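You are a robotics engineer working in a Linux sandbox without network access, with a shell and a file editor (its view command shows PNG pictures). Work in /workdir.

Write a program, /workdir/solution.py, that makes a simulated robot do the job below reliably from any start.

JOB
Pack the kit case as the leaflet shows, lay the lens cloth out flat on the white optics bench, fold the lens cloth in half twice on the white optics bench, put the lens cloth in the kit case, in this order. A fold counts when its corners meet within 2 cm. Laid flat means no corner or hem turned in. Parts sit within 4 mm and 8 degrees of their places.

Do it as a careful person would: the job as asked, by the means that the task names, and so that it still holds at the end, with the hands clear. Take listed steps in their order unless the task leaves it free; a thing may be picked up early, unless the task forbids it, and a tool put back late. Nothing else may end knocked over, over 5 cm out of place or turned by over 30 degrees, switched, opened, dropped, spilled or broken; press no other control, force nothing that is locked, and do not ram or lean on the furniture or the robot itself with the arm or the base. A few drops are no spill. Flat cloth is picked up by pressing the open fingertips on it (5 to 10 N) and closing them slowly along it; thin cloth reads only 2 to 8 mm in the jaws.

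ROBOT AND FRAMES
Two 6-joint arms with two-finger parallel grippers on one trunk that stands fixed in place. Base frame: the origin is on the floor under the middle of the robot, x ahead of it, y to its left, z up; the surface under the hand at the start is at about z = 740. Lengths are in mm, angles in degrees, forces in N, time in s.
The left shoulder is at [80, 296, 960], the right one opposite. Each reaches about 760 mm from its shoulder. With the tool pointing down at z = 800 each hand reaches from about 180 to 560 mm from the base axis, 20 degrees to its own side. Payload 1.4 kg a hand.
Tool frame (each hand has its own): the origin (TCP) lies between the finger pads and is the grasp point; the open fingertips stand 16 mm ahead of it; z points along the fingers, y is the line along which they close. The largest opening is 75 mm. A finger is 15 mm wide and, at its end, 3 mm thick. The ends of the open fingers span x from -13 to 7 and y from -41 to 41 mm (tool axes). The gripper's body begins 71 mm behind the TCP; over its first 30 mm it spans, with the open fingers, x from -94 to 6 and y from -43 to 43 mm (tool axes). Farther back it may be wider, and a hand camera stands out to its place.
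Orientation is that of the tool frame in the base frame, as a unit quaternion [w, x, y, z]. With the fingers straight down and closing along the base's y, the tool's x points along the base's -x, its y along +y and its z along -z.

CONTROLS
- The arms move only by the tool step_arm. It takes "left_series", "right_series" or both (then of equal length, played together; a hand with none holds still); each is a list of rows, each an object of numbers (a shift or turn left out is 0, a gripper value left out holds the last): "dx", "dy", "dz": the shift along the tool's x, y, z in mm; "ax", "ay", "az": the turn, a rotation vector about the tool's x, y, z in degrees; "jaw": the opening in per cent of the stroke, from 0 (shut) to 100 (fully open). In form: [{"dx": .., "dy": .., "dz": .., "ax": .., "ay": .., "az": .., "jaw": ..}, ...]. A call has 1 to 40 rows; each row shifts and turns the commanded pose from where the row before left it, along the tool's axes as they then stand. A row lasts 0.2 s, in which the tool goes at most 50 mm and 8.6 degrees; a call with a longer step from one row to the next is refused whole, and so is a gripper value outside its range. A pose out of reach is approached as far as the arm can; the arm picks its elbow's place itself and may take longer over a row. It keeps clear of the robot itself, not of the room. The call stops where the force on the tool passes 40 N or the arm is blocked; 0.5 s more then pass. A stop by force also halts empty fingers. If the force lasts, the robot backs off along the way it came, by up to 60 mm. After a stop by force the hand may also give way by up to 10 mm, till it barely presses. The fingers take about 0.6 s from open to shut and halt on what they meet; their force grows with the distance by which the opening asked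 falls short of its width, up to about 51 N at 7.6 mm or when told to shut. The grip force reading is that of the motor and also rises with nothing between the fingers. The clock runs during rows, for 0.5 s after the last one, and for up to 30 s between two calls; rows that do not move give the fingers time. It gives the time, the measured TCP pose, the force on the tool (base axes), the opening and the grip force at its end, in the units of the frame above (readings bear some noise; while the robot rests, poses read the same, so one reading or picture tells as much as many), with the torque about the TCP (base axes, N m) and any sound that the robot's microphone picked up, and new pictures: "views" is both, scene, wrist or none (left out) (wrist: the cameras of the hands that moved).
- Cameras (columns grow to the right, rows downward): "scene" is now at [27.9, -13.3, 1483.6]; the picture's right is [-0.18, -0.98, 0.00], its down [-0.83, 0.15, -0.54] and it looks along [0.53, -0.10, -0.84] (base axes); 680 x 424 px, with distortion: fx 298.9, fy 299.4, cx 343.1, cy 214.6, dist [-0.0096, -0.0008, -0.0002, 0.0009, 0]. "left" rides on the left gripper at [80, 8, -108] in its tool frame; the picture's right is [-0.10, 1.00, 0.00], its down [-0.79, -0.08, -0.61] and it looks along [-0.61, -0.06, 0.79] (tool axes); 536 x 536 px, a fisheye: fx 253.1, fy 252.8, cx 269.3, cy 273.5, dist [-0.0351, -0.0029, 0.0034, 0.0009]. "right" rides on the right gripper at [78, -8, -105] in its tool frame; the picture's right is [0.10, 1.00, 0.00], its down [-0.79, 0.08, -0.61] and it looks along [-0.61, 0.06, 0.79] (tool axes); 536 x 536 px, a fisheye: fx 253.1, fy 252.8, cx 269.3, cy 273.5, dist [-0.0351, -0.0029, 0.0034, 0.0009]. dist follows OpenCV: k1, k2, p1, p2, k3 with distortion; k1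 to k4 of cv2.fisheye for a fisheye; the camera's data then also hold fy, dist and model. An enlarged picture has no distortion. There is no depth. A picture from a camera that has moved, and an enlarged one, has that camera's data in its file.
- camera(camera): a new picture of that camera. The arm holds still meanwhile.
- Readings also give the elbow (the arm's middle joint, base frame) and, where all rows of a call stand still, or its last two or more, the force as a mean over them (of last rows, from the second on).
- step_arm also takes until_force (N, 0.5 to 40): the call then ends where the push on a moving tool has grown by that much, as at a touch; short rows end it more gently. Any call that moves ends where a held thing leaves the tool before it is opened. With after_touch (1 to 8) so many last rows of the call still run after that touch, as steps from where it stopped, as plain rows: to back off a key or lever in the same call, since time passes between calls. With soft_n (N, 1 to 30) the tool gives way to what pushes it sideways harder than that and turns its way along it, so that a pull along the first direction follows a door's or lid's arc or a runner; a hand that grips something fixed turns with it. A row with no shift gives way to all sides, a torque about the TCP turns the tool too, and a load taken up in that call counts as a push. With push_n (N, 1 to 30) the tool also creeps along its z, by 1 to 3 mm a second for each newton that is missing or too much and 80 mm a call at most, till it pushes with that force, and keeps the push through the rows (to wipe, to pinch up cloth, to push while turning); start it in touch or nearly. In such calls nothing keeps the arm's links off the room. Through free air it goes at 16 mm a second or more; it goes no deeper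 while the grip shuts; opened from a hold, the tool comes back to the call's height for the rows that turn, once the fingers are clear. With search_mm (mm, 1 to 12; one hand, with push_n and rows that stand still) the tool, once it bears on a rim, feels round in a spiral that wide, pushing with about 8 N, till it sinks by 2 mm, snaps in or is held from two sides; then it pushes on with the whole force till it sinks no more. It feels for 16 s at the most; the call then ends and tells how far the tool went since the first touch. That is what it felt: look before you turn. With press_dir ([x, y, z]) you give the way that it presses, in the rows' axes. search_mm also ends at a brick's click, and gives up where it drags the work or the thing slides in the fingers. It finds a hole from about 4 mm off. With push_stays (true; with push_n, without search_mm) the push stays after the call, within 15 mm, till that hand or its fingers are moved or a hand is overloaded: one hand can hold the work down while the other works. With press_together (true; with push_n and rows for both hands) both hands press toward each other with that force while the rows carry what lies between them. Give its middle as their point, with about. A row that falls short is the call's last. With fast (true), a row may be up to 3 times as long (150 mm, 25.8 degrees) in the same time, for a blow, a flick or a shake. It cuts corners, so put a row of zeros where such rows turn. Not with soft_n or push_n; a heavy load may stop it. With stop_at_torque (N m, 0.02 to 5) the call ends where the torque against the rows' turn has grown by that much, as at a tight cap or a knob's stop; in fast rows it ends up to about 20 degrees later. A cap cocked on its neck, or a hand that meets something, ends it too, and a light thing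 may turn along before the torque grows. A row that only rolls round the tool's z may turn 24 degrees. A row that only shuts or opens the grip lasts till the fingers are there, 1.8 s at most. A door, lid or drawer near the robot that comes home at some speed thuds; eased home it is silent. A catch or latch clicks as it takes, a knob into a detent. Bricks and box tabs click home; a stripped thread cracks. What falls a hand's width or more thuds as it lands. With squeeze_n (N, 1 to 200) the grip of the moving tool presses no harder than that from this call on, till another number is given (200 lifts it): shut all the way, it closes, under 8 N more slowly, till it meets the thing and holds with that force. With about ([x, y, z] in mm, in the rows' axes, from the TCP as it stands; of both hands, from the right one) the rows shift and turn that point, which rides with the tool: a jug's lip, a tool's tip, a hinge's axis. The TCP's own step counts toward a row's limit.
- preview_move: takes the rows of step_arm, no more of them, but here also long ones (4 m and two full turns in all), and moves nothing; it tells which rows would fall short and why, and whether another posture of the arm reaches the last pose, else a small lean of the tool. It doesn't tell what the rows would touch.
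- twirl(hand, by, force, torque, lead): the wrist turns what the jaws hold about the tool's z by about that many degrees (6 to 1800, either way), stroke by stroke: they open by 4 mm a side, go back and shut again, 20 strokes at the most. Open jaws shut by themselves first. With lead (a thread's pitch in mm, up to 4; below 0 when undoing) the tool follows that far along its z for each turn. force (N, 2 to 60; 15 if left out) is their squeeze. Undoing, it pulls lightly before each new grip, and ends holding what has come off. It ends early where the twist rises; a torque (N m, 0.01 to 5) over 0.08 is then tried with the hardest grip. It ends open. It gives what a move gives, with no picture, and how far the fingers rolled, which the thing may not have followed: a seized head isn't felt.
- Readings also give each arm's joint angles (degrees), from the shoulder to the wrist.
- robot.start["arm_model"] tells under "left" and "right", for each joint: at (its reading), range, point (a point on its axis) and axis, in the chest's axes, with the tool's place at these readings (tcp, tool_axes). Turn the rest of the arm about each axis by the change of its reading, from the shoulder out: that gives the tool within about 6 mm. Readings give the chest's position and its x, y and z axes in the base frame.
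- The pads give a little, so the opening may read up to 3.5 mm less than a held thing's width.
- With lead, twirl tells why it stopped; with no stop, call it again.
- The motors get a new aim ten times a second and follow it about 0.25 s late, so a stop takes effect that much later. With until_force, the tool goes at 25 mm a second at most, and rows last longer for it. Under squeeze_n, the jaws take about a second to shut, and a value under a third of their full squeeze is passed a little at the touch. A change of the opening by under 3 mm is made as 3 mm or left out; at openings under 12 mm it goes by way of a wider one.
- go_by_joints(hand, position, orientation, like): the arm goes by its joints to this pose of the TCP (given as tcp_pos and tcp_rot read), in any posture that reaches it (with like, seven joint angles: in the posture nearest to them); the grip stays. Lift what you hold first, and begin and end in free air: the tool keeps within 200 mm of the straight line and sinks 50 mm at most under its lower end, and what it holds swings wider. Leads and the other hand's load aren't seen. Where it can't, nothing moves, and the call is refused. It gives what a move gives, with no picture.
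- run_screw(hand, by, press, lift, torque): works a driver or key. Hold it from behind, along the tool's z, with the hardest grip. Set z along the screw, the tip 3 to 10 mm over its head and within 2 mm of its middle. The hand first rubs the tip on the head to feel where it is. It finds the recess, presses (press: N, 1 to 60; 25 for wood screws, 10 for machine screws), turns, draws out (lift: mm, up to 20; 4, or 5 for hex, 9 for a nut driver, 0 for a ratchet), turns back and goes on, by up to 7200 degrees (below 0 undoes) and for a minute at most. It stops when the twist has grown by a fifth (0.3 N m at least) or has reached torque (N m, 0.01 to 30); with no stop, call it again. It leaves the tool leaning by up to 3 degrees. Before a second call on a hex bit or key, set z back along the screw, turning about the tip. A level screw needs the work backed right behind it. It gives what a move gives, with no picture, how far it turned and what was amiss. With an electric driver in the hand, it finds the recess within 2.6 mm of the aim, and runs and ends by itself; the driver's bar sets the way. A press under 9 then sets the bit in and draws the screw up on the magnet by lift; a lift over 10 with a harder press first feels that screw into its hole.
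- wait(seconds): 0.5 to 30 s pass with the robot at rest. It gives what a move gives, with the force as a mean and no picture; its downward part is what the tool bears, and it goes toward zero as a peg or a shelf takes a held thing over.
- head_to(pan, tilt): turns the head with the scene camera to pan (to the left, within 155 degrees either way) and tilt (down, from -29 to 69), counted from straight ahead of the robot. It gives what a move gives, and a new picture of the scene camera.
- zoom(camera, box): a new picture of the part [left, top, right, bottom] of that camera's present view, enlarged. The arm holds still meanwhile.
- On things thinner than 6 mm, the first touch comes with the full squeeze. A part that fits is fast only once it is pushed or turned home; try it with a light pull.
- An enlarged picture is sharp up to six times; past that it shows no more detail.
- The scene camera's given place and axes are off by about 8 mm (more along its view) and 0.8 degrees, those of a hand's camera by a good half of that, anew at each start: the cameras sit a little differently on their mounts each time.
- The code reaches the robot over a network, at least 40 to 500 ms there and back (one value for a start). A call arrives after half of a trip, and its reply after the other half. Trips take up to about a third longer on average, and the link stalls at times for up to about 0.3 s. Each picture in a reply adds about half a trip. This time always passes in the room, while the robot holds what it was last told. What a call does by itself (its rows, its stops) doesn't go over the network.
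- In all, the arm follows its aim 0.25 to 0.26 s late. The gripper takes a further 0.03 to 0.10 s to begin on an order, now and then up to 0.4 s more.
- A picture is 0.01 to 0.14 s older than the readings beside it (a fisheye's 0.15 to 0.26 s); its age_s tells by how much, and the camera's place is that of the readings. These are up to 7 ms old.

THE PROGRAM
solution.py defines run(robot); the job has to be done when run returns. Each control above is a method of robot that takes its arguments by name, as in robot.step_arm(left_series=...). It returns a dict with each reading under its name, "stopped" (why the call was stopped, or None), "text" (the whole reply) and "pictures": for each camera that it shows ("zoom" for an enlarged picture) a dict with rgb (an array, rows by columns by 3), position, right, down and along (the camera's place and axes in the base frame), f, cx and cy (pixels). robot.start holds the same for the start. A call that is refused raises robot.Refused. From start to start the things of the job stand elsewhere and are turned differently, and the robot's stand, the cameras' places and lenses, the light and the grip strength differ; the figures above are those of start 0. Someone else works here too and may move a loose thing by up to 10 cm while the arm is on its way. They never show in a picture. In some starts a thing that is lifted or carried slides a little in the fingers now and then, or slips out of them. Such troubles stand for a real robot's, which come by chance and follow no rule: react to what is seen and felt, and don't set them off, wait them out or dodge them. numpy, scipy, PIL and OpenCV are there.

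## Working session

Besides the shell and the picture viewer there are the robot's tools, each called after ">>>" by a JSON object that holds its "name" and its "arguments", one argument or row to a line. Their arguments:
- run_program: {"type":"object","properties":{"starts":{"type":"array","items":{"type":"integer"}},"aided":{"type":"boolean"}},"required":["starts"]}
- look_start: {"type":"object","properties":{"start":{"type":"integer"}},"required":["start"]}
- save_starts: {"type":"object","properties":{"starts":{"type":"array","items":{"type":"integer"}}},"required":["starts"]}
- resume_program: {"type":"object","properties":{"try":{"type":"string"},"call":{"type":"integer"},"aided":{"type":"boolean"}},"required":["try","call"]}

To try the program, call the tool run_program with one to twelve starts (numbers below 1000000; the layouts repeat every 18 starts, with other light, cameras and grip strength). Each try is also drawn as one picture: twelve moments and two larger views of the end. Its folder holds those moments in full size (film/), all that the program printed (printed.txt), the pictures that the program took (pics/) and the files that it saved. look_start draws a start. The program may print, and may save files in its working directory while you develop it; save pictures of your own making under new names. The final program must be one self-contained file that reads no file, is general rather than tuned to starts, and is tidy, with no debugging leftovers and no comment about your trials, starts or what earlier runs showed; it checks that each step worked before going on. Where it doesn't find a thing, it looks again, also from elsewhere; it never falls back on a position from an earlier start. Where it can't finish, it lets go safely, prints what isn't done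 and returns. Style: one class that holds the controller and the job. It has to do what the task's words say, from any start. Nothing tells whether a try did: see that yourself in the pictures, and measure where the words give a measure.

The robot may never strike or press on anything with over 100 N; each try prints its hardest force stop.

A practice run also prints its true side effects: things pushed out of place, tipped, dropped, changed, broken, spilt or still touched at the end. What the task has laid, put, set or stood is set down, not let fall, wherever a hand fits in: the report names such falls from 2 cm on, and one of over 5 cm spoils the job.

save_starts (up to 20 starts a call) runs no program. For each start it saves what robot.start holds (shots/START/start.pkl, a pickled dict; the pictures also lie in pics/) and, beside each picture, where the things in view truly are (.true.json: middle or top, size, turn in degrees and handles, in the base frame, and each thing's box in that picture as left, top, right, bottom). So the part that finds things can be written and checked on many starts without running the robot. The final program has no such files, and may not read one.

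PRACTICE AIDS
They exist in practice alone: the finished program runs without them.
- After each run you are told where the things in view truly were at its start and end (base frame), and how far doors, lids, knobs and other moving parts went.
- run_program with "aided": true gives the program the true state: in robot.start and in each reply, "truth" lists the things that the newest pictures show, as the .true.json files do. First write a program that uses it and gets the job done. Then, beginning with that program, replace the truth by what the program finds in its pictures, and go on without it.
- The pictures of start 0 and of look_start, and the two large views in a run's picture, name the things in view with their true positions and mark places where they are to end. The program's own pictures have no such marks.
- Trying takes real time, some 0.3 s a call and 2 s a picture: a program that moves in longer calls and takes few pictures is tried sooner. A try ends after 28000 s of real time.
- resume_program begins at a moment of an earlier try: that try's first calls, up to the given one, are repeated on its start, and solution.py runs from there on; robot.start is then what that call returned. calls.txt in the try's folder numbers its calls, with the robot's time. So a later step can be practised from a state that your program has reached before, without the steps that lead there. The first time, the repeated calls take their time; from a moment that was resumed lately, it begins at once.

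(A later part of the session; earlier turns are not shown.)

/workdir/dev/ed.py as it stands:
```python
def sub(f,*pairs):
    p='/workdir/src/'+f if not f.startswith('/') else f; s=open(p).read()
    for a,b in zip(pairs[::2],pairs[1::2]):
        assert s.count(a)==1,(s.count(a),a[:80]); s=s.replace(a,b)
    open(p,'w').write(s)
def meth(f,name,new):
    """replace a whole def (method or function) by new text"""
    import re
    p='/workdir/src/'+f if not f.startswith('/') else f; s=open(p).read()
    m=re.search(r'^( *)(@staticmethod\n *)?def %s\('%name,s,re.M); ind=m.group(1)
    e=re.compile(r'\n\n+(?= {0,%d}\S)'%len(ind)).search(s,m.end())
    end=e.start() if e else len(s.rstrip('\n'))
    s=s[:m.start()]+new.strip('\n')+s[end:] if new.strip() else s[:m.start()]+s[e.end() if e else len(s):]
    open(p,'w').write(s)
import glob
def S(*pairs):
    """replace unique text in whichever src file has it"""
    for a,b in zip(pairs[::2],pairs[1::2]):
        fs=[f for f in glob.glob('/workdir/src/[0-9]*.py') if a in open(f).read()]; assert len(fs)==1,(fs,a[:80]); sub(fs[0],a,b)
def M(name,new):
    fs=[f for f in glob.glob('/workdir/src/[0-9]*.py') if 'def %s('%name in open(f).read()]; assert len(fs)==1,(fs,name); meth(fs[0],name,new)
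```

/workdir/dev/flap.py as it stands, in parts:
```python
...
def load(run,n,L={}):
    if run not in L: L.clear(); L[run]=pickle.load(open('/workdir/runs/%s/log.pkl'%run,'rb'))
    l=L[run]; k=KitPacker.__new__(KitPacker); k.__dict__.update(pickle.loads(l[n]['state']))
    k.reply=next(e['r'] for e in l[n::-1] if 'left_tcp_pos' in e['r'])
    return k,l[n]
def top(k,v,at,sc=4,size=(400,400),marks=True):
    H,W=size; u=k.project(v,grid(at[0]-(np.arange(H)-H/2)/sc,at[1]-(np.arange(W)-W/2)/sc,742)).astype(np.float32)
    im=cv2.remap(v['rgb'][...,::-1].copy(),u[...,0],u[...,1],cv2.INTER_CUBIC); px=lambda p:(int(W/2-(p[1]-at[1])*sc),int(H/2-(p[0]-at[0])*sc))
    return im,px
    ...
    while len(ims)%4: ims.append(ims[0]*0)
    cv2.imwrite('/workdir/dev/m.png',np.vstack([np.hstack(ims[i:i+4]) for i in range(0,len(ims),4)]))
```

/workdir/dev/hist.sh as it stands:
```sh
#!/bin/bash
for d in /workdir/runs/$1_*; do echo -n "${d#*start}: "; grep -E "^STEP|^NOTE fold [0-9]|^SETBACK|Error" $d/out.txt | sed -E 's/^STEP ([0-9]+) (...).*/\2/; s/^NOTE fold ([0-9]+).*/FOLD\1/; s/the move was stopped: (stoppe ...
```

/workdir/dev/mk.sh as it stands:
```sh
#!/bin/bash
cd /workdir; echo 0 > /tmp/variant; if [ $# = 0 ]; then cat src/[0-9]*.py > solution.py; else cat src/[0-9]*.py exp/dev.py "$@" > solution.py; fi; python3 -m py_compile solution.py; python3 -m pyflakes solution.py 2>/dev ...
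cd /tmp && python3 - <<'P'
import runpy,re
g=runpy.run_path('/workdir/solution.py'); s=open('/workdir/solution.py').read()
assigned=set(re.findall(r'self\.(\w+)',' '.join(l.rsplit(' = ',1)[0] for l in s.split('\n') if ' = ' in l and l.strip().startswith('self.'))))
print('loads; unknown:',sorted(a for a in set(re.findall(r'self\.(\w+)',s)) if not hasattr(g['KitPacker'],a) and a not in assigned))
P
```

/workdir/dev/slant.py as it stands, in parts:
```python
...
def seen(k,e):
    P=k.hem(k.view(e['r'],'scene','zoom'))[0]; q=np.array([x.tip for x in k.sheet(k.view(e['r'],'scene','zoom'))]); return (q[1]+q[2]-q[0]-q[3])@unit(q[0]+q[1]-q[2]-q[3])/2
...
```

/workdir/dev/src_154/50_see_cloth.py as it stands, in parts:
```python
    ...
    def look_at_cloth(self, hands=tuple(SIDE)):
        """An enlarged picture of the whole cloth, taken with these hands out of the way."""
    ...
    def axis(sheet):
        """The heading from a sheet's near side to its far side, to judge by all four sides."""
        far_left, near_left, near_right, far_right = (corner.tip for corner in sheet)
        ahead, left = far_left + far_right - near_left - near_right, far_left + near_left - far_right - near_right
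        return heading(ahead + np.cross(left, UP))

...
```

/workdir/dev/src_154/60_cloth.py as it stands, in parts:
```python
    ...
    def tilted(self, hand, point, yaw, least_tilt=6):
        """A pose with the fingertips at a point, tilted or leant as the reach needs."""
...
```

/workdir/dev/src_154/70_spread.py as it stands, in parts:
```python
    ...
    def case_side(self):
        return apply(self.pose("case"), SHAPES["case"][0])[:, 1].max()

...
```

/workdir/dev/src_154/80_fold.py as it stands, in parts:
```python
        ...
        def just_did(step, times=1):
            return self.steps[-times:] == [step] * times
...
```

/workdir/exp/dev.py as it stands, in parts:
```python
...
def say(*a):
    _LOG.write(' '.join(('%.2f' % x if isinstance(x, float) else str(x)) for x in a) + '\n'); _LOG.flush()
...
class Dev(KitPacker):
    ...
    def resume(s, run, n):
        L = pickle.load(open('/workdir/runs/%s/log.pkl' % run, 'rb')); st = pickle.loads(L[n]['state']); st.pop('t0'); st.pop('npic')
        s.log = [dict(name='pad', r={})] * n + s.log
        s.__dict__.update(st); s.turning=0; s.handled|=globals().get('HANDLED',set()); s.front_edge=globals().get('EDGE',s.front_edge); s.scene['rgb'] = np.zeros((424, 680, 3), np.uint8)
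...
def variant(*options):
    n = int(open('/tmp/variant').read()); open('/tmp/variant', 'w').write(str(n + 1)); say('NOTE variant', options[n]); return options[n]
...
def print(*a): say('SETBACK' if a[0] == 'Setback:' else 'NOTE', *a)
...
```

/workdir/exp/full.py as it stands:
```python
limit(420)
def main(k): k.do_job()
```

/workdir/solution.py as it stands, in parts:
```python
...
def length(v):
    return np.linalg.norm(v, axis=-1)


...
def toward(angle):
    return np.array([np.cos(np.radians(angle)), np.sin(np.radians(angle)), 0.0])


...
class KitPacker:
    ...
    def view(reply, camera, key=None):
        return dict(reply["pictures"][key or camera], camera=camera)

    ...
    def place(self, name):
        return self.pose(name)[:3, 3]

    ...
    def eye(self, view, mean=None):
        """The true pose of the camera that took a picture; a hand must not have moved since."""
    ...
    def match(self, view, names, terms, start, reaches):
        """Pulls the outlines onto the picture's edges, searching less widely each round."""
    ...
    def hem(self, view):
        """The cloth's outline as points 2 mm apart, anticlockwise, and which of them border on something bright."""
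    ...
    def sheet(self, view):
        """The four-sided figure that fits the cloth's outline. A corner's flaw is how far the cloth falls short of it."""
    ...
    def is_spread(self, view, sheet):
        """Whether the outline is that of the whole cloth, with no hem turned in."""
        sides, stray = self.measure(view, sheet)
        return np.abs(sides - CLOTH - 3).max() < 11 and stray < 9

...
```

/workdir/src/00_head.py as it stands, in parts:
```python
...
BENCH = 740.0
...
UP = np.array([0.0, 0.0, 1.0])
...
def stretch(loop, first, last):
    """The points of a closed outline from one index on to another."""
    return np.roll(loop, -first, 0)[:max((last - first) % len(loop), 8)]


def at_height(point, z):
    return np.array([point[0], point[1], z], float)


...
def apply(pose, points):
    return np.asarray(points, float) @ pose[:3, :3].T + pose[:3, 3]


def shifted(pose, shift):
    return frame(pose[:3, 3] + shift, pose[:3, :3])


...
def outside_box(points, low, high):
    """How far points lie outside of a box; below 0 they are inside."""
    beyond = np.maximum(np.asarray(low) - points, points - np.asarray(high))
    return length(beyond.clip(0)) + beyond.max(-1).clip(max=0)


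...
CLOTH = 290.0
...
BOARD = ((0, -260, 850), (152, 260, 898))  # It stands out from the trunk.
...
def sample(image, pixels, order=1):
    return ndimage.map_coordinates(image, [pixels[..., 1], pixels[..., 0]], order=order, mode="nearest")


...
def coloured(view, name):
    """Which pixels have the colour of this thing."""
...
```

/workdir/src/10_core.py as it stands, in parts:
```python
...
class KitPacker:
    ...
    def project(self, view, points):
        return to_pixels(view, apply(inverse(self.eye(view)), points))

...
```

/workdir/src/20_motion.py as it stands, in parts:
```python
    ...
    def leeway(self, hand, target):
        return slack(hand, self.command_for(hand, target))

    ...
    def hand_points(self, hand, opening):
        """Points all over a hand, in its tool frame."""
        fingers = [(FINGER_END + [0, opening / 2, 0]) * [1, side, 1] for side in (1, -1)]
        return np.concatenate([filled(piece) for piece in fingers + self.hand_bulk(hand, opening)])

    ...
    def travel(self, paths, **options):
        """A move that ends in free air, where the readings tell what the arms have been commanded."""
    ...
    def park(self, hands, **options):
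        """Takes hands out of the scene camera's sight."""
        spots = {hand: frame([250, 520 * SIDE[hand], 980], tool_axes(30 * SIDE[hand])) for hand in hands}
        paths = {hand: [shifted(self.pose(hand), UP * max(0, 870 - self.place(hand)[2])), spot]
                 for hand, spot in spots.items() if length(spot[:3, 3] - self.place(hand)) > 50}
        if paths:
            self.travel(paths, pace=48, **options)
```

>>> {"name": "run_program", "arguments": {
  "starts": [126,127,128,129,130,131,132,133,134,135,136,137]
}}

```text
start 126: the program ran to its end; ended at 597 s after 264 calls; force stops 0; side effects: none; picture: runs/158_start126/film.png
truly, at the start (base frame, mm): vision camera middle [560.0, 79.0, 765.0], turned -160.0 degrees; camera lens middle [351.0, 141.0, 765.0], turned 131.0 degrees; dust cap middle [464.0, 131.0, 748.0], turned 33.0 degrees; lens cap middle [443.0, -41.0, 748.0], turned -111.0 degrees; lens cloth middle [498.0, 399.0, 759.0], its own corners [[455.0, 454.0, 741.0], [518.0, 403.0, 741.0], [588.0, 308.0, 741.0], [580.0, 405.0, 742.0]], 20% lying open; white optics bench top [555.0, 120.0, 740.0], turned -90.0 degrees; kit case top [410.0, -205.0, 744.0], turned -90.0 degrees; kit case middle [448.0, -205.0, 757.0], turned -90.0 degrees; leaflet middle [717.0, 151.0, 873.0], turned -95.0 degrees
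truly, at the end (base frame, mm): vision camera middle [556.0, -152.0, 769.0], turned 179.0 degrees; camera lens middle [556.0, -258.0, 769.0], turned 71.0 degrees; dust cap middle [556.0, -152.0, 798.0], turned -6.0 degrees; lens cap middle [556.0, -258.0, 796.0], turned -170.0 degrees; lens cloth middle [427.0, -219.0, 748.0], its own corners [[479.0, -133.0, 748.0], [485.0, -144.0, 755.0], [480.0, -138.0, 746.0], [482.0, -138.0, 748.0]], 26% lying open; white optics bench top [555.0, 120.0, 740.0], turned -90.0 degrees; kit case top [410.0, -205.0, 744.0], turned -90.0 degrees
Done: finding the things
Done: packing the camera
Done: packing the lens
Done: packing the dust cap
Done: packing the lens cap
Setback: the move was stopped: out of reach
Done: spreading, folding and stowing the cloth

start 127: the program ran to its end; ended at 448 s after 209 calls; force stops 0; side effects: none; picture: runs/158_start127/film.png
truly, at the start (base frame, mm): vision camera middle [482.0, -136.0, 765.0], turned 140.0 degrees; camera lens middle [545.0, -20.0, 765.0], turned -37.0 degrees; dust cap middle [380.0, -102.0, 748.0], turned 70.0 degrees; lens cap middle [686.0, -204.0, 748.0], turned 78.0 degrees; lens cloth middle [482.0, 329.0, 760.0], its own corners [[452.0, 390.0, 741.0], [506.0, 338.0, 747.0], [555.0, 216.0, 741.0], [546.0, 269.0, 744.0]], 21% lying open; white optics bench top [605.0, -30.0, 740.0], turned -90.0 degrees; kit case top [460.0, -355.0, 744.0], turned -90.0 degrees; kit case middle [498.0, -355.0, 757.0], turned -90.0 degrees; leaflet middle [737.0, 77.0, 873.0], turned -85.0 degrees
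truly, at the end (base frame, mm): vision camera middle [606.0, -302.0, 769.0], turned 90.0 degrees; camera lens middle [605.0, -408.0, 769.0], turned -83.0 degrees; dust cap middle [605.0, -302.0, 799.0], turned 40.0 degrees; lens cap middle [605.0, -408.0, 796.0], turned 63.0 degrees; lens cloth middle [462.0, -365.0, 748.0], its own corners [[508.0, -279.0, 745.0], [511.0, -282.0, 760.0], [504.0, -274.0, 747.0], [508.0, -278.0, 747.0]], 26% lying open; white optics bench top [605.0, -30.0, 740.0], turned -90.0 degrees; kit case top [460.0, -355.0, 744.0], turned -90.0 degrees; kit case middle [498.0, -355.0, 757.0], turned -90.0 degrees
Done: finding the things
Done: packing the camera
Done: packing the lens
Done: packing the dust cap
Done: packing the lens cap
Done: spreading, folding and stowing the cloth

start 128: the program ran to its end; ended at 477 s after 219 calls; force stops 0; side effects: none; picture: runs/158_start128/film.png
truly, at the start (base frame, mm): vision camera middle [576.0, -184.0, 765.0], turned -124.0 degrees; camera lens middle [466.0, -75.0, 765.0], turned 121.0 degrees; dust cap middle [387.0, -229.0, 748.0], turned 40.0 degrees; lens cap middle [566.0, -73.0, 748.0], turned -89.0 degrees; lens cloth middle [431.0, 240.0, 763.0], its own corners [[408.0, 292.0, 741.0], [462.0, 242.0, 741.0], [488.0, 109.0, 741.0], [409.0, 245.0, 786.0]], 20% lying open; white optics bench top [555.0, -80.0, 740.0], turned -90.0 degrees; kit case top [410.0, -405.0, 744.0], turned -90.0 degrees; kit case middle [448.0, -405.0, 757.0], turned -90.0 degrees
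truly, at the end (base frame, mm): vision camera middle [556.0, -352.0, 769.0], turned -180.0 degrees; camera lens middle [556.0, -459.0, 769.0], turned 74.0 degrees; dust cap middle [556.0, -352.0, 798.0], turned 25.0 degrees; lens cap middle [556.0, -459.0, 796.0], turned -120.0 degrees; lens cloth middle [406.0, -393.0, 748.0], its own corners [[438.0, -299.0, 752.0], [442.0, -308.0, 762.0], [432.0, -299.0, 755.0], [438.0, -299.0, 753.0]], 27% lying open; white optics bench top [555.0, -80.0, 740.0], turned -90.0 degrees; kit case top [410.0, -405.0, 744.0], turned -90.0 degrees; kit case middle [448.0, -405.0, 757.0], turned -90.0 degrees; small carriage middle [395.0, 860.0, 767.0], turned -98.0 degrees
Done: finding the things
Done: packing the camera
Done: packing the lens
Done: packing the dust cap
Done: packing the lens cap
Done: spreading, folding and stowing the cloth

start 129: the program ran to its end; ended at 588 s after 253 calls; force stops 0; side effects: none; picture: runs/158_start129/film.png
truly, at the start (base frame, mm): vision camera middle [490.0, -162.0, 765.0], turned -165.0 degrees; camera lens middle [558.0, -208.0, 765.0], turned -121.0 degrees; dust cap middle [407.0, -228.0, 748.0], turned -48.0 degrees; lens cap middle [318.0, -38.0, 748.0], turned -152.0 degrees; lens cloth middle [425.0, 165.0, 761.0], its own corners [[428.0, 253.0, 741.0], [430.0, 167.0, 741.0], [432.0, 23.0, 741.0], [465.0, 186.0, 772.0]], 20% lying open; white optics bench top [555.0, -80.0, 740.0], turned -90.0 degrees; kit case top [410.0, -405.0, 744.0], turned -90.0 degrees; kit case middle [448.0, -405.0, 757.0], turned -90.0 degrees; leaflet middle [721.0, -88.0, 873.0], turned -94.0 degrees
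truly, at the end (base frame, mm): vision camera middle [556.0, -352.0, 769.0], turned -180.0 degrees; camera lens middle [555.0, -459.0, 769.0], turned -150.0 degrees; dust cap middle [556.0, -352.0, 798.0], turned -62.0 degrees; lens cap middle [555.0, -459.0, 796.0], turned 149.0 degrees; lens cloth middle [428.0, -422.0, 748.0], its own corners [[486.0, -342.0, 745.0], [485.0, -343.0, 756.0], [484.0, -341.0, 748.0], [486.0, -341.0, 747.0]], 26% lying open; white optics bench top [555.0, -80.0, 740.0], turned -90.0 degrees; kit case top [410.0, -405.0, 744.0], turned -90.0 degrees; kit case middle [448.0, -405.0, 757.0], turned -90.0 degrees; small carriage middle [395.0, 860.0, 767.0], turned -98.0 degrees
Done: finding the things
Done: packing the camera
Done: packing the lens
Done: packing the dust cap
Done: packing the lens cap
Done: spreading, folding and stowing the cloth

start 130: the program ran to its end; ended at 592 s after 238 calls; force stops 0; side effects: none; picture: runs/158_start130/film.png
truly, at the start (base frame, mm): vision camera middle [477.0, -101.0, 765.0], turned 147.0 degrees; camera lens middle [536.0, 35.0, 765.0], turned -97.0 degrees; dust cap middle [482.0, 60.0, 748.0], turned -76.0 degrees; lens cap middle [574.0, -24.0, 748.0], turned 88.0 degrees; lens cloth middle [486.0, 295.0, 760.0], its own corners [[434.0, 344.0, 741.0], [494.0, 303.0, 741.0], [594.0, 205.0, 741.0], [458.0, 271.0, 774.0]], 19% lying open; white optics bench top [555.0, 70.0, 740.0], turned -90.0 degrees; kit case top [410.0, -255.0, 744.0], turned -90.0 degrees; kit case middle [448.0, -255.0, 757.0], turned -90.0 degrees
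truly, at the end (base frame, mm): vision camera middle [555.0, -203.0, 769.0], turned 90.0 degrees; camera lens middle [557.0, -309.0, 769.0], turned -126.0 degrees; dust cap middle [555.0, -203.0, 798.0], turned -102.0 degrees; lens cap middle [557.0, -309.0, 796.0], turned 57.0 degrees; lens cloth middle [427.0, -272.0, 748.0], its own corners [[485.0, -194.0, 745.0], [482.0, -189.0, 748.0], [480.0, -189.0, 752.0], [482.0, -197.0, 762.0]], 25% lying open; white optics bench top [555.0, 70.0, 740.0], turned -90.0 degrees; kit case top [410.0, -255.0, 744.0], turned -90.0 degrees; kit case middle [448.0, -255.0, 757.0], turned -90.0 degrees
Done: finding the things
Done: packing the camera
Done: packing the lens
Done: packing the dust cap
Done: packing the lens cap
Done: spreading, folding and stowing the cloth

start 131: the program ran to its end; ended at 473 s after 214 calls; force stops 0; side effects: none; picture: runs/158_start131/film.png
truly, at the start (base frame, mm): vision camera middle [475.0, -211.0, 765.0], turned -106.0 degrees; camera lens middle [523.0, -100.0, 765.0], turned -37.0 degrees; dust cap middle [416.0, -83.0, 748.0], turned -168.0 degrees; lens cap middle [610.0, -145.0, 748.0], turned 8.0 degrees; lens cloth middle [503.0, 167.0, 760.0], its own corners [[509.0, 248.0, 741.0], [516.0, 155.0, 741.0], [483.0, 16.0, 741.0], [534.0, 175.0, 784.0]], 20% lying open; white optics bench top [555.0, -80.0, 740.0], turned -90.0 degrees; kit case top [410.0, -405.0, 744.0], turned -90.0 degrees; kit case middle [448.0, -405.0, 757.0], turned -90.0 degrees
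truly, at the end (base frame, mm): vision camera middle [556.0, -352.0, 769.0], turned -90.0 degrees; camera lens middle [555.0, -459.0, 769.0], turned -81.0 degrees; dust cap middle [556.0, -352.0, 798.0], turned 163.0 degrees; lens cap middle [555.0, -459.0, 796.0], turned -21.0 degrees; lens cloth middle [426.0, -420.0, 748.0], its own corners [[483.0, -339.0, 747.0], [480.0, -339.0, 750.0], [475.0, -333.0, 750.0], [483.0, -338.0, 748.0]], 26% lying open; white optics bench top [555.0, -80.0, 740.0], turned -90.0 degrees; kit case top [410.0, -405.0, 744.0], turned -90.0 degrees; kit case middle [448.0, -405.0, 757.0], turned -90.0 degrees; small carriage middle [395.0, 860.0, 767.0], turned -98.0 degrees
Done: finding the things
Setback: the camera is not where it was
Done: packing the camera
Done: packing the lens
Done: packing the dust cap
Done: packing the lens cap
Done: spreading, folding and stowing the cloth

start 132: the program ran to its end; ended at 540 s after 236 calls; force stops 0; side effects: none; picture: runs/158_start132/film.png
truly, at the start (base frame, mm): vision camera middle [491.0, -123.0, 765.0], turned -29.0 degrees; camera lens middle [322.0, -232.0, 765.0], turned 62.0 degrees; dust cap middle [586.0, -213.0, 748.0], turned 26.0 degrees; lens cap middle [570.0, -135.0, 748.0], turned 40.0 degrees; lens cloth middle [485.0, 167.0, 759.0], its own corners [[481.0, 245.0, 741.0], [503.0, 156.0, 741.0], [509.0, 32.0, 751.0], [555.0, 118.0, 743.0]], 21% lying open; white optics bench top [555.0, -130.0, 740.0], turned -90.0 degrees; kit case top [410.0, -455.0, 744.0], turned -90.0 degrees; kit case middle [448.0, -455.0, 757.0], turned -90.0 degrees
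truly, at the end (base frame, mm): vision camera middle [555.0, -401.0, 769.0], turned -90.0 degrees; camera lens middle [556.0, -509.0, 769.0], turned 33.0 degrees; dust cap middle [555.0, -401.0, 798.0], turned -3.0 degrees; lens cap middle [556.0, -509.0, 796.0], turned 10.0 degrees; lens cloth middle [416.0, -458.0, 748.0], its own corners [[463.0, -367.0, 745.0], [461.0, -368.0, 754.0], [454.0, -370.0, 752.0], [463.0, -381.0, 760.0]], 26% lying open; white optics bench top [555.0, -130.0, 740.0], turned -90.0 degrees; kit case top [410.0, -455.0, 744.0], turned -90.0 degrees; kit case middle [448.0, -455.0, 757.0], turned -90.0 degrees; small carriage middle [395.0, 810.0, 767.0], turned -98.0 degrees; bearing cap middle [490.0, 775.0, 748.0], turned -98.0 degrees; thumb nut middle [570.0, 715.0, 749.0], turned -90.0 degrees
Done: finding the things
Done: packing the camera
Done: packing the lens
Done: packing the dust cap
Done: packing the lens cap
Done: spreading, folding and stowing the cloth

start 133: the program ran to its end; ended at 547 s after 226 calls; force stops 0; side effects: none; picture: runs/158_start133/film.png
truly, at the start (base frame, mm): vision camera middle [530.0, -49.0, 765.0], turned -51.0 degrees; camera lens middle [507.0, 56.0, 765.0], turned 70.0 degrees; dust cap middle [471.0, -36.0, 748.0], turned 99.0 degrees; lens cap middle [395.0, -24.0, 748.0], turned -153.0 degrees; lens cloth middle [546.0, 426.0, 757.0], its own corners [[537.0, 491.0, 741.0], [550.0, 400.0, 741.0], [563.0, 292.0, 741.0], [617.0, 371.0, 742.0]], 21% lying open; white optics bench top [605.0, 70.0, 740.0], turned -90.0 degrees; kit case top [460.0, -255.0, 744.0], turned -90.0 degrees; kit case middle [498.0, -255.0, 757.0], turned -90.0 degrees
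truly, at the end (base frame, mm): vision camera middle [606.0, -201.0, 769.0], turned -90.0 degrees; camera lens middle [606.0, -308.0, 769.0], turned 26.0 degrees; dust cap middle [606.0, -201.0, 798.0], turned 83.0 degrees; lens cap middle [606.0, -308.0, 796.0], turned 162.0 degrees; lens cloth middle [450.0, -242.0, 748.0], its own corners [[476.0, -149.0, 761.0], [481.0, -149.0, 753.0], [484.0, -153.0, 762.0], [478.0, -153.0, 760.0]], 26% lying open; white optics bench top [605.0, 70.0, 740.0], turned -90.0 degrees; kit case top [460.0, -255.0, 744.0], turned -90.0 degrees
Done: finding the things
Done: packing the camera
Done: packing the lens
Done: packing the dust cap
Done: packing the lens cap
Done: spreading, folding and stowing the cloth

start 134: the program ran to its end; ended at 503 s after 229 calls; force stops 0; side effects: none; picture: runs/158_start134/film.png
truly, at the start (base frame, mm): vision camera middle [352.0, -217.0, 765.0], turned 73.0 degrees; camera lens middle [446.0, -209.0, 765.0], turned 82.0 degrees; dust cap middle [320.0, -154.0, 748.0], turned -36.0 degrees; lens cap middle [480.0, -141.0, 748.0], turned 65.0 degrees; lens cloth middle [471.0, 145.0, 758.0], its own corners [[442.0, 200.0, 741.0], [489.0, 125.0, 741.0], [557.0, 34.0, 741.0], [424.0, 129.0, 769.0]], 21% lying open; white optics bench top [505.0, -130.0, 740.0], turned -90.0 degrees; kit case top [360.0, -455.0, 744.0], turned -90.0 degrees; kit case middle [398.0, -455.0, 757.0], turned -90.0 degrees
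truly, at the end (base frame, mm): vision camera middle [506.0, -402.0, 769.0], turned 90.0 degrees; camera lens middle [506.0, -508.0, 769.0], turned 37.0 degrees; dust cap middle [506.0, -402.0, 798.0], turned -81.0 degrees; lens cap middle [506.0, -508.0, 796.0], turned 20.0 degrees; lens cloth middle [380.0, -474.0, 748.0], its own corners [[452.0, -411.0, 745.0], [451.0, -406.0, 754.0], [446.0, -398.0, 749.0], [451.0, -407.0, 747.0]], 25% lying open; white optics bench top [505.0, -130.0, 740.0], turned -90.0 degrees; kit case top [360.0, -455.0, 744.0], turned -90.0 degrees; kit case middle [398.0, -455.0, 757.0], turned -90.0 degrees; small carriage middle [345.0, 810.0, 767.0], turned -98.0 degrees; bearing cap middle [440.0, 775.0, 748.0], turned -98.0 degrees; thumb nut middle [520.0, 715.0, 749.0], turned -90.0 degrees; thumb nut middle [520.0, 775.0, 749.0], turned -90.0 degrees
Done: finding the things
Done: packing the camera
Done: packing the lens
Done: packing the dust cap
Done: packing the lens cap
Done: spreading, folding and stowing the cloth

start 135: the program ran to its end; ended at 481 s after 220 calls; force stops 0; side effects: none; picture: runs/158_start135/film.png
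truly, at the start (base frame, mm): vision camera middle [506.0, -152.0, 765.0], turned -113.0 degrees; camera lens middle [562.0, -63.0, 765.0], turned -42.0 degrees; dust cap middle [381.0, -68.0, 748.0], turned 40.0 degrees; lens cap middle [483.0, 11.0, 748.0], turned 77.0 degrees; lens cloth middle [430.0, 273.0, 758.0], its own corners [[401.0, 336.0, 741.0], [459.0, 271.0, 741.0], [494.0, 141.0, 741.0], [393.0, 274.0, 777.0]], 22% lying open; white optics bench top [555.0, 20.0, 740.0], turned -90.0 degrees; kit case top [410.0, -305.0, 744.0], turned -90.0 degrees; kit case middle [448.0, -305.0, 757.0], turned -90.0 degrees; leaflet middle [725.0, 111.0, 873.0], turned -89.0 degrees
truly, at the end (base frame, mm): vision camera middle [556.0, -251.0, 769.0], turned -179.0 degrees; camera lens middle [555.0, -359.0, 769.0], turned -72.0 degrees; dust cap middle [556.0, -251.0, 798.0], turned 10.0 degrees; lens cap middle [555.0, -359.0, 796.0], turned 47.0 degrees; lens cloth middle [410.0, -311.0, 748.0], its own corners [[452.0, -224.0, 745.0], [455.0, -228.0, 760.0], [449.0, -223.0, 755.0], [449.0, -223.0, 753.0]], 26% lying open; white optics bench top [555.0, 20.0, 740.0], turned -90.0 degrees; kit case top [410.0, -305.0, 744.0], turned -90.0 degrees; kit case middle [448.0, -305.0, 757.0], turned -90.0 degrees
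Done: finding the things
Setback: the camera is not where it was
Done: packing the camera
Done: packing the lens
Done: packing the dust cap
Done: packing the lens cap
Done: spreading, folding and stowing the cloth

start 136: the program ran to its end; ended at 571 s after 246 calls; force stops 0; side effects: none; picture: runs/158_start136/film.png
truly, at the start (base frame, mm): vision camera middle [395.0, 115.0, 765.0], turned 153.0 degrees; camera lens middle [563.0, 64.0, 765.0], turned 145.0 degrees; dust cap middle [386.0, -39.0, 748.0], turned 63.0 degrees; lens cap middle [534.0, 147.0, 748.0], turned 178.0 degrees; lens cloth middle [489.0, 440.0, 756.0], its own corners [[441.0, 500.0, 741.0], [512.0, 438.0, 741.0], [606.0, 343.0, 741.0], [467.0, 455.0, 776.0]], 21% lying open; white optics bench top [555.0, 120.0, 740.0], turned -90.0 degrees; kit case top [410.0, -205.0, 744.0], turned -90.0 degrees; kit case middle [448.0, -205.0, 757.0], turned -90.0 degrees
truly, at the end (base frame, mm): vision camera middle [556.0, -152.0, 769.0], turned 91.0 degrees; camera lens middle [555.0, -259.0, 769.0], turned 115.0 degrees; dust cap middle [556.0, -152.0, 798.0], turned 31.0 degrees; lens cap middle [555.0, -259.0, 796.0], turned 97.0 degrees; lens cloth middle [424.0, -221.0, 749.0], its own corners [[483.0, -143.0, 755.0], [489.0, -149.0, 745.0], [485.0, -143.0, 746.0], [483.0, -143.0, 748.0]], 26% lying open; white optics bench top [555.0, 120.0, 740.0], turned -90.0 degrees; kit case top [410.0, -205.0, 744.0], turned -90.0 degrees
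Done: finding the things
Done: packing the camera
Done: packing the lens
Done: packing the dust cap
Setback: the lens cap is not where it was
Done: packing the lens cap
Setback: the move was stopped: out of reach
Done: spreading, folding and stowing the cloth

start 137: the program ran to its end; ended at 451 s after 204 calls; force stops 0; side effects: none; picture: runs/158_start137/film.png
truly, at the start (base frame, mm): vision camera middle [513.0, 26.0, 765.0], turned 54.0 degrees; camera lens middle [488.0, -62.0, 765.0], turned -116.0 degrees; dust cap middle [383.0, -39.0, 748.0], turned 89.0 degrees; lens cap middle [325.0, -139.0, 748.0], turned -154.0 degrees; lens cloth middle [499.0, 335.0, 760.0], its own corners [[490.0, 409.0, 741.0], [528.0, 328.0, 747.0], [544.0, 200.0, 741.0], [559.0, 284.0, 754.0]], 22% lying open; kit case top [410.0, -305.0, 744.0], turned -90.0 degrees; kit case middle [448.0, -305.0, 757.0], turned -90.0 degrees
truly, at the end (base frame, mm): vision camera middle [556.0, -251.0, 769.0], turned -1.0 degrees; camera lens middle [556.0, -360.0, 769.0], turned -146.0 degrees; dust cap middle [556.0, -251.0, 798.0], turned 45.0 degrees; lens cap middle [556.0, -360.0, 796.0], turned 161.0 degrees; lens cloth middle [402.0, -296.0, 747.0], its own corners [[434.0, -199.0, 747.0], [436.0, -201.0, 745.0], [429.0, -210.0, 758.0], [424.0, -204.0, 748.0]], 27% lying open; white optics bench top [555.0, 20.0, 740.0], turned -90.0 degrees; kit case top [410.0, -305.0, 744.0], turned -90.0 degrees; kit case middle [448.0, -305.0, 757.0], turned -90.0 degrees
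Done: finding the things
Done: packing the camera
Done: packing the lens
Done: packing the dust cap
Done: packing the lens cap
Done: spreading, folding and stowing the cloth
```

```bash
cd /workdir; cp -r src dev/src_158; for r in runs/153_start* runs/154_start*; do echo -n "${r##*start} "; grep "^FOLD1" $r/out.txt | tail -1 | cut -d' ' -f4- | tr -d '\n'; echo -n " #"; grep "^TURN " $r/out.txt | tail -1 | cut -d'|' -f2-4 | tr -d '\n'; echo -n " #"; tac $r/out.txt | awk '/^TURN/{exit} /^FOLD /{l=$0} END{print l}' | cut -d'|' -f2- ; done | sed 's/  */ /g'
```

```text
102 L [ 1. -4. 2.] R [-10. -7. 15.] hem-edge 41 # x -6 0 -4 | y 2 4 -7 | z 20 16 19 # x -6 1 -4 | y 2 4 -7 | z 20 16 19 | pair 8 max 21
103 L [2. 0. 2.] R [ 1. -2. 7.] hem-edge 36 # x 2 11 2 | y 9 4 -2 | z 8 7 6 # x 2 11 2 | y 9 5 -2 | z 9 8 6 | pair 10 max 14
104 L [-2. -6. 4.] R [ -9. -13. -3.] hem-edge 40 # x -8 -3 -9 | y -1 1 -14 | z 7 3 -3 # x -8 -3 -9 | y -1 1 -14 | z 7 3 -4 | pair 7 max 18
105 L [-3. -6. 9.] R [1. 1. 2.] hem-edge 44 # x 2 7 1 | y 4 -8 -1 | z 11 3 1 # x 2 7 1 | y 3 -8 -1 | z 11 2 1 | pair 15 max 15
106 L [-4. -7. 0.] R [-2. -4. 1.] hem-edge 47 # x -3 4 -2 | y 0 2 -4 | z 5 3 1 # x -3 3 -3 | y 0 2 -4 | z 4 3 1 | pair 6 max 9
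107 L [ 4. -15. 17.] R [-1. 3. 1.] hem-edge 49 # x 2 8 1 | y 2 5 1 | z 10 3 2 # x 2 8 1 | y 1 5 1 | z 10 3 2 | pair 10 max 10
108 L [ 2. -9. 15.] R [ 0. -5. 1.] hem-edge 46 # x 0 7 0 | y 1 0 -5 | z 13 3 1 # x 0 7 0 | y 0 0 -5 | z 13 3 1 | pair 12 max 13
109 L [ 4. -5. 1.] R [-5. -5. 3.] hem-edge 32 # x -59 -52 -5 | y 89 88 -4 | z 4 3 3 #
110 L [ 7. -5. 14.] R [-3. -1. 3.] hem-edge 41 # x -11 -2 -1 | y 6 -6 -5 | z 8 3 2 # x -10 -2 -1 | y 6 -6 -5 | z 8 3 2 | pair 15 max 15
111 L [-2. 2. 6.] R [-21. 6. 0.] hem-edge 60 # x -18 -9 -17 | y 13 -4 3 | z 6 6 0 # x -17 -9 -17 | y 15 -3 5 | z 6 6 0 | pair 19 max 23
112 L [-5. -6. 1.] R [-1. -2. 1.] hem-edge 35 # x 0 4 1 | y 3 -7 -3 | z 6 5 1 # x 0 4 1 | y 3 -7 -3 | z 6 5 1 | pair 11 max 11
113 L [-2. -2. 10.] R [ 5. 10. 10.] hem-edge 31 # x 1 4 2 | y 4 -13 0 | z 15 1 7 # x 1 4 2 | y 4 -13 0 | z 15 1 7 | pair 22 max 22
114 L [ 1. -5. 12.] R [-1. 1. 1.] hem-edge 47 # x 1 8 1 | y 4 -8 -2 | z 7 -1 1 # x 1 8 2 | y 4 -8 -2 | z 7 -1 1 | pair 16 max 16
115 L [-1. -7. 6.] R [ 0. -8. 4.] hem-edge 38 # x 0 7 1 | y -1 -1 -7 | z 9 5 5 # x 0 7 1 | y -1 -1 -7 | z 10 5 5 | pair 9 max 10
116 L [12. -6. -3.] R [ 0. -7. 8.] hem-edge 28 # x 0 17 1 | y 7 3 -7 | z 8 14 8 # x 0 17 1 | y 7 3 -7 | z 8 13 8 | pair 18 max 22
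117 L [-4. 1. 3.] R [1. 3. 7.] hem-edge 44 # x -9 -6 2 | y 16 -2 -1 | z 11 8 6 # x -10 -6 2 | y 15 -2 -1 | z 11 8 6 | pair 18 max 21
118 L [ 2. -3. 11.] R [-2. -2. 4.] hem-edge 44 # x 4 11 -2 | y -5 -11 -2 | z 21 5 1 # x 4 11 -2 | y -5 -11 -2 | z 20 4 1 | pair 18 max 21
119 L [-5. -8. -2.] R [ 1. -2. 7.] hem-edge 46 # x 1 7 2 | y 0 2 -2 | z 3 3 1 # x 1 7 2 | y 0 2 -2 | z 3 3 1 | pair 6 max 8
120 # #
121 L [-2. -5. 6.] R [ 2. -2. 1.] hem-edge 33 # x 4 9 3 | y 10 -3 -3 | z 16 2 1 # x 4 9 3 | y 10 -3 -3 | z 16 2 1 | pair 20 max 20
122 # #
123 L [-1. -9. 2.] R [-2. -5. 2.] hem-edge 48 # x 7 11 -1 | y 2 6 -6 | z 8 5 3 # x 6 11 -1 | y 1 6 -6 | z 8 5 3 | pair 8 max 17
124 L [-2. -6. 1.] R [ 0. 1. 11.] hem-edge 46 # x 2 3 0 | y 5 -6 -3 | z 18 7 6 # x 1 3 0 | y 5 -6 -3 | z 18 6 6 | pair 16 max 19
125 L [-2. -6. 8.] R [-2. -3. 1.] hem-edge 42 # x -2 5 0 | y -3 -3 -5 | z 10 4 0 # x -1 5 0 | y -4 -4 -5 | z 10 4 0 | pair 8 max 11
```

```bash
cd /workdir; cp solution.py dev/solution_158.py
cat dev/curl.py; cat > dev/curl2.py <<'E'
exec(open('/workdir/dev/flap.py').read().split("if __name")[0])
rows=[]
for run in sorted(sum([glob.glob('/workdir/runs/%s_start*'%r) for r in sys.argv[1:]],[])):
    run=run.split('/')[-1]
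    for l in open('/workdir/runs/%s/out.txt'%run):
        m=re.match(r'CLOTH (\d+) open (\S+)',l)
        if not m or float(m[2])<.93: continue
        k,e=load(run,int(m[1])); v=k.view(e['r'],'scene','zoom'); sh=k.sheet(v)
        if not k.is_spread(v,sh): continue
        c=np.array(k.T['lens cloth']['own_corners'])+(k.place('case')-k.T['kit case']['centre'])*[1,1,0]
        c=np.array([c[np.argmin(length(c-x.tip))] for x in sh]); P=k.hem(v)[0]
        rows.append(dict(run=run,n=int(m[1]),c=c,P=P,sh=np.array([x.tip for x in sh]),flaw=[x.flaw for x in sh],eye=k.eye(v)[:3,3],ims=[top(k,v,x.tip-18*toward(x.out),1.6,(150,150))[0] for x in sh]))
pickle.dump(rows,open('/tmp/curl.pkl','wb')); print(len(rows))
E
python3 dev/curl2.py 148 153 154
```

```text
exec(open('/workdir/dev/flap.py').read().split("if __name")[0])
import os
# per flat-ish look: for own corners 0..3: place, displacement inward / height / seen flaw
for d in sorted(sum([glob.glob('/workdir/runs/%s*'%a) for a in sys.argv[1:]],[])):
    run=os.path.basename(d); t=open(d+'/out.txt').read()
    for m in re.finditer(r'^CLOTH (\d+) open (0\.9[4-9]|1).* seen',t,re.M):
        n=int(m.group(1)); last=re.findall(r'^STEP \d+ (\w+)',t[:m.start()],re.M)[-1:]
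        if last==['slant']: continue
        k,e=load(run,n); v=k.view(e['r'],'scene','zoom'); sh=k.sheet(v); q=np.array([c.tip for c in sh]); c=np.array(k.T['lens cloth']['own_corners']).astype(float)
        j=[np.argmin(length(q-p)) for p in c]; dlt=(c-q[j])[:,:2]; dlt-=np.median(dlt,0); inw=-(dlt*unit(q[j]-q.mean(0))[:,:2]).sum(1); inw-=np.sort(inw)[:2].mean()
        print(run[9:],n,'  '.join('%s %2.0f/%2.0f/%2.0f'%(('FL','NL','NR','FR')[j[i]],inw[i],c[i,2]-741,sh[j[i]].flaw) for i in range(4)),'ok'*int(k.is_spread(v,sh)))
101
```

```bash
cd /workdir; cat > dev/t.py <<'E'
exec(open('/workdir/dev/flap.py').read().split("if __name")[0])
R=pickle.load(open('/tmp/curl.pkl','rb')); seen=set(); items=[]
for r in R:
    h=r['c'][0,2]-741; key=(r['run'],int(h//3),int((r['c'][3,2]-741)//3))
    if key in seen or r['flaw'][0]>9: continue
    seen.add(key); items.append((h,r))
items.sort(key=lambda x:x[0]); ims=[]
for h,r in items:
    im=np.clip(r['ims'][0]*1.4,0,255).astype(np.uint8); cv2.putText(im,'%d'%h,(2,16),0,.6,(255,0,0),2); ims.append(im)
while len(ims)%9: ims.append(ims[0]*0)
cv2.imwrite('/workdir/dev/m.png',np.vstack([np.hstack(ims[i:i+9]) for i in range(0,len(ims),9)])); print([int(h) for h,_ in items])
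E
python3 dev/t.py
```

```text
[0, 0, 0, 0, 0, 0, 0, 0, 0, 0, 0, 0, 0, 0, 0, 1, 1, 1, 1, 1, 2, 2, 3, 4, 4, 4, 5, 5, 5, 5, 6, 6, 6, 9, 10, 11, 12, 12, 12, 14, 14, 14, 15, 15, 16, 16, 17, 17, 18, 22]
```

View /workdir/dev/m.png

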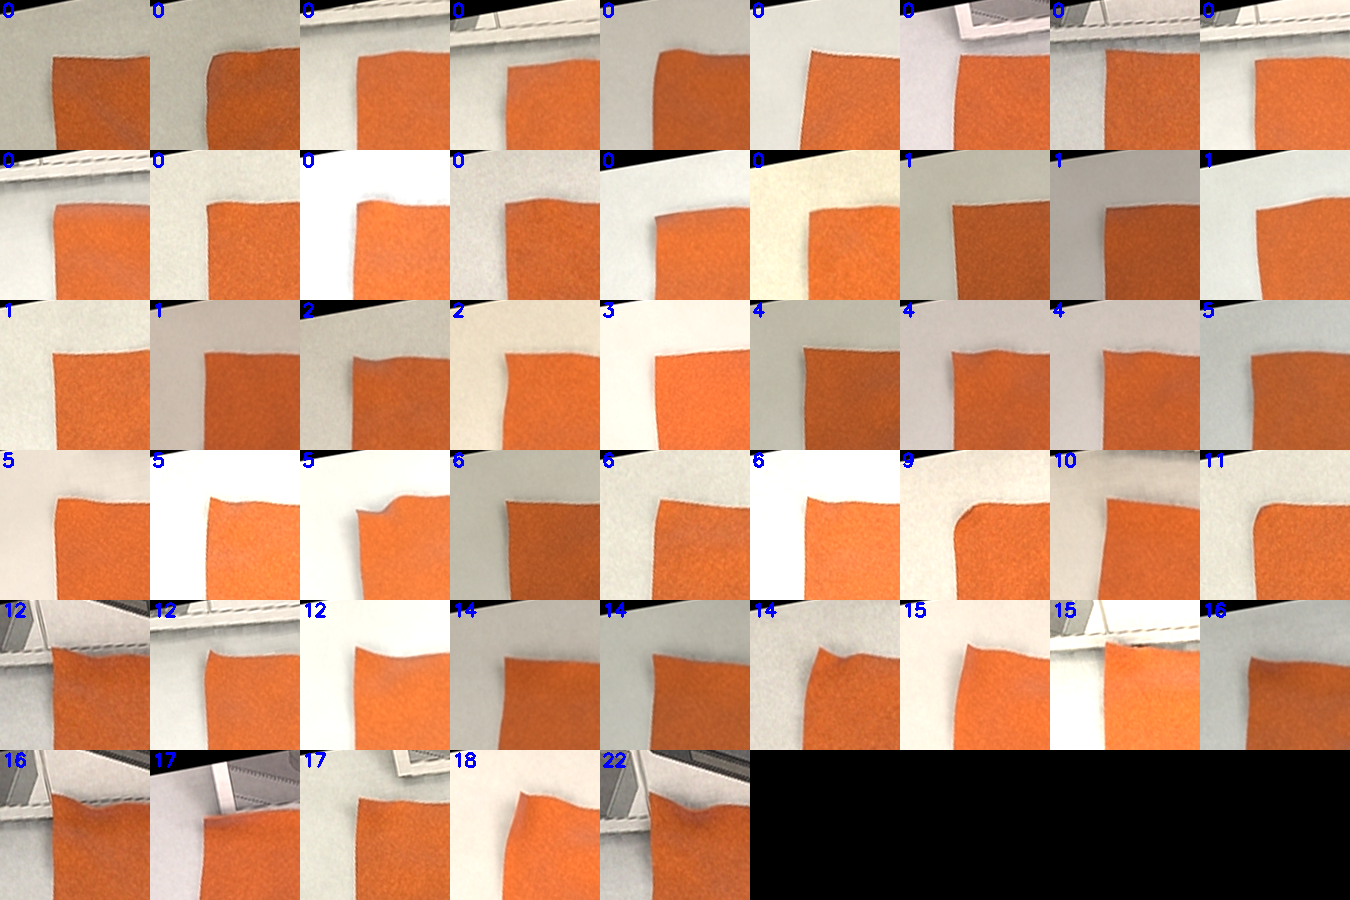

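```bash
cd /workdir; grep -n -i -B2 "reach\|stop" runs/158_start126/calls.txt | head; ls runs/158_start126; grep -l "out of reach" runs/15[34]_*/out.txt; grep -h -B3 "stopped: out of reach" runs/15[34]_*/out.txt | cut -c1-120 | tail -20
cat > /tmp/e.py <<'E'
exec(open('/workdir/dev/ed.py').read())
S('''    def is_folded(self, view, sheet, allowance):''','''    def far_curls(self, view, sheet):
        """How high the far left and right corner stand up. The scene camera cannot tell, so a hand looks from low down."""
        points, ahead = self.hem(view)[0], self.axis(sheet)
        far_hem = stretch(points, *(np.argmax(points @ toward(corner.out)) for corner in (sheet.far_right, sheet.far_left)))
        post = at_height((sheet.near_left.tip + sheet.near_right.tip) / 2 + 60 * toward(ahead), BENCH + 45)
        pose = self.tilted("left", post, ahead)
        low_view = self.view(self.travel({"left": [shifted(pose, 70 * UP), pose]}, jaw=20, views="wrist"), "left")
        above = self.project(low_view, far_hem[:, None] + np.arange(40, -25, -0.5)[:, None] * UP)
        cloth = sample(coloured(low_view, "cloth"), above, 0)
        self.park(["left"])
        along, heights = np.arange(len(far_hem)), -0.8 * np.argmax(cloth | (np.arange(130) == 129), 1)
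        heights -= np.polyval(np.polyfit(along[25:-25], heights[25:-25], 1), along)
        return heights[-8:].max(), heights[:8].max()

    def is_folded(self, view, sheet, allowance):''',
'''        return "fold" if abs''','''        if not just_did("slant") and (np.array(self.far_curls(view, sheet)) - self.lays > (6, 13)).any():
            return "spread"
        return "fold" if abs''')
E
python3 /tmp/e.py; cat >> exp/dev.py <<'E'
def _fc(s,v,sh):
    c=np.array(s.T['lens cloth']['own_corners']); r=KitPacker.far_curls(s,v,sh)
    say('CURLS',len(s.log)-1,np.array(r),[c[np.argmin(length(c-x.tip)),2]-741 for x in (sh.far_left,sh.far_right)],'lays',s.lays); return r
Dev.far_curls=_fc
E
sed -i 's/\[c\[np.argmin(length(c-x.tip)),2\]-741 for x in (sh.far_left,sh.far_right)\]/np.array([c[np.argmin(length(c-x.tip)),2]-741 for x in (sh.far_left,sh.far_right)])/' exp/dev.py
cat > exp/e60.py <<'E'
def main(k):
    run,n=variant(('154_start121',148),('154_start124',183)); k.resume(run,n)
    v=k.look_at_cloth(); k.far_curls(v,k.sheet(v))
E
dev/mk.sh exp/e60.py; dev/hist.sh 154 | cut -c1-200
```

```text
calls.txt
film
film.png
pics
printed.txt
solution.py
runs/153_start104/out.txt
runs/154_start118/out.txt
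118 t356/567 r [ 440.2 -175.6  768.7] yaw -54 tilt 46 F [ 1  0 -1] op 28.4    
    obs r cas47 len69 R100 cam54 [-0.4 -0.4 -0.6  0.1 -0.   0. ]
119 t360/573 r [ 442.9 -174.5  783.7] yaw -84 tilt 35 F [ 0  0 -1] op 28.4  REACH  
SETBACK Setback: the move was stopped: out of reach
--
130 t290/501 r [ 332.2  -20.9 1067.2] yaw 80 tilt 37 F [1 2 0] op 1.9    
131 t291/506 l [ 249.8  309.  1063.5] yaw -80 tilt 12 F [ 0 -1  1] op 1.4  REACH  
131 t291/506 r [ 236.7  -15.8 1060.7] yaw 80 tilt 32 F [1 2 1] op 1.9  REACH  
SETBACK Setback: the move was stopped: out of reach
loads; unknown: []
114: spr spr sla sla FOLD170 sli sto 
115: spr spr sla FOLD175 sli sto 
116: spr spr unc spr sla FOLD173 sli sto 
117: spr spr spr unc spr unc sla FOLD213 sli sto 
118: spr [out of reach] spr spr spr spr spr sla sla FOLD266 sli sto 
119: spr spr spr sla FOLD185 sli sto 
120: [the lens slipped in the fingers] [the lens slipped in the fingers] [the lens slipped in the fingers] [the lens slipped in the fingers] [the lens slipped in the fingers] [the lens slipped in the 
121: [the lens cap is not where it was] spr spr sla FOLD155 sli sto 
122: [(right hand): the held thing left the tool; t] [not found: lens] [not found: lens] [not found: lens] [not found: lens] [not found: lens] [not found: lens] [not found: lens] [not found: lens] [no
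123: [(right hand): the held thing left the tool; t] [the lens is not where it was] spr FOLD140 sli sto 
124: [the lens cap is not where it was] spr spr spr sla FOLD190 sli sto 
125: spr spr spr spr spr sla sla FOLD233 sli sto 
```

```bash
cd /workdir; python3 - <<'E'
exec(open('/workdir/dev/ed.py').read())
S('y = max(self.case_side() + CLOTH / 2 + room, 20)','y = np.clip(self.case_side() + CLOTH / 2 + room, 20, 110)')
E
cat > dev/t.py <<'E'
exec(open('/workdir/dev/flap.py').read().split("if __name")[0])
for run,n in (('154_start121',148),('154_start124',183),('154_start116',166),('154_start115',168),('154_start119',178)):
    k,e=load(run,n); v=k.view(e['r'],'scene','zoom'); sh=k.sheet(v)
    w=next(load(run,i)[1]['r'] for i in range(n,0,-1) if 'left' in load(run,i)[1]['r'].get('pictures',{}))
    def tr(p,**o):
        pose=p['left'][-1]; pts=apply(pose,k.hand_points('left',20)); print(k.front_edge,pose[:3,3],np.degrees(np.arccos(-pose[2,2])).round(),k.leeway('left',pose).round(),outside_box(pts,*BOARD).min().round(),apply(pose,[80,8,-108])); return w
    k.travel=tr; k.park=lambda h:0
    print(k.far_curls(v,sh))
E
python3 dev/t.py; dev/mk.sh exp/full.py
```

```text
202.10602186611754 [312.  29. 801.] 6.0 29.0 41.0 [221.  36. 900.]
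(np.float64(22.175998571874842), np.float64(-11.318855714731995))
291.61451344790254 [368.  61. 801.] 6.0 34.0 96.0 [277.  68. 900.]
(np.float64(-4.133118944547526), np.float64(-99.77611214182643))
205.94100877153602 [325.  25. 801.] 6.0 33.0 54.0 [234.  36. 900.]
(np.float64(-2.8536503261098183), np.float64(-4.368840732169165))
304.09586479320336 [384.  47. 801.] 6.0 26.0 112.0 [293.  54. 900.]
(np.float64(8.214706501157181), np.float64(-20.52810856301285))
246.83529139777238 [342.  12. 801.] 6.0 22.0 70.0 [251.  19. 900.]
(np.float64(24.204526901669745), np.float64(8.03789734075444))
loads; unknown: []
```

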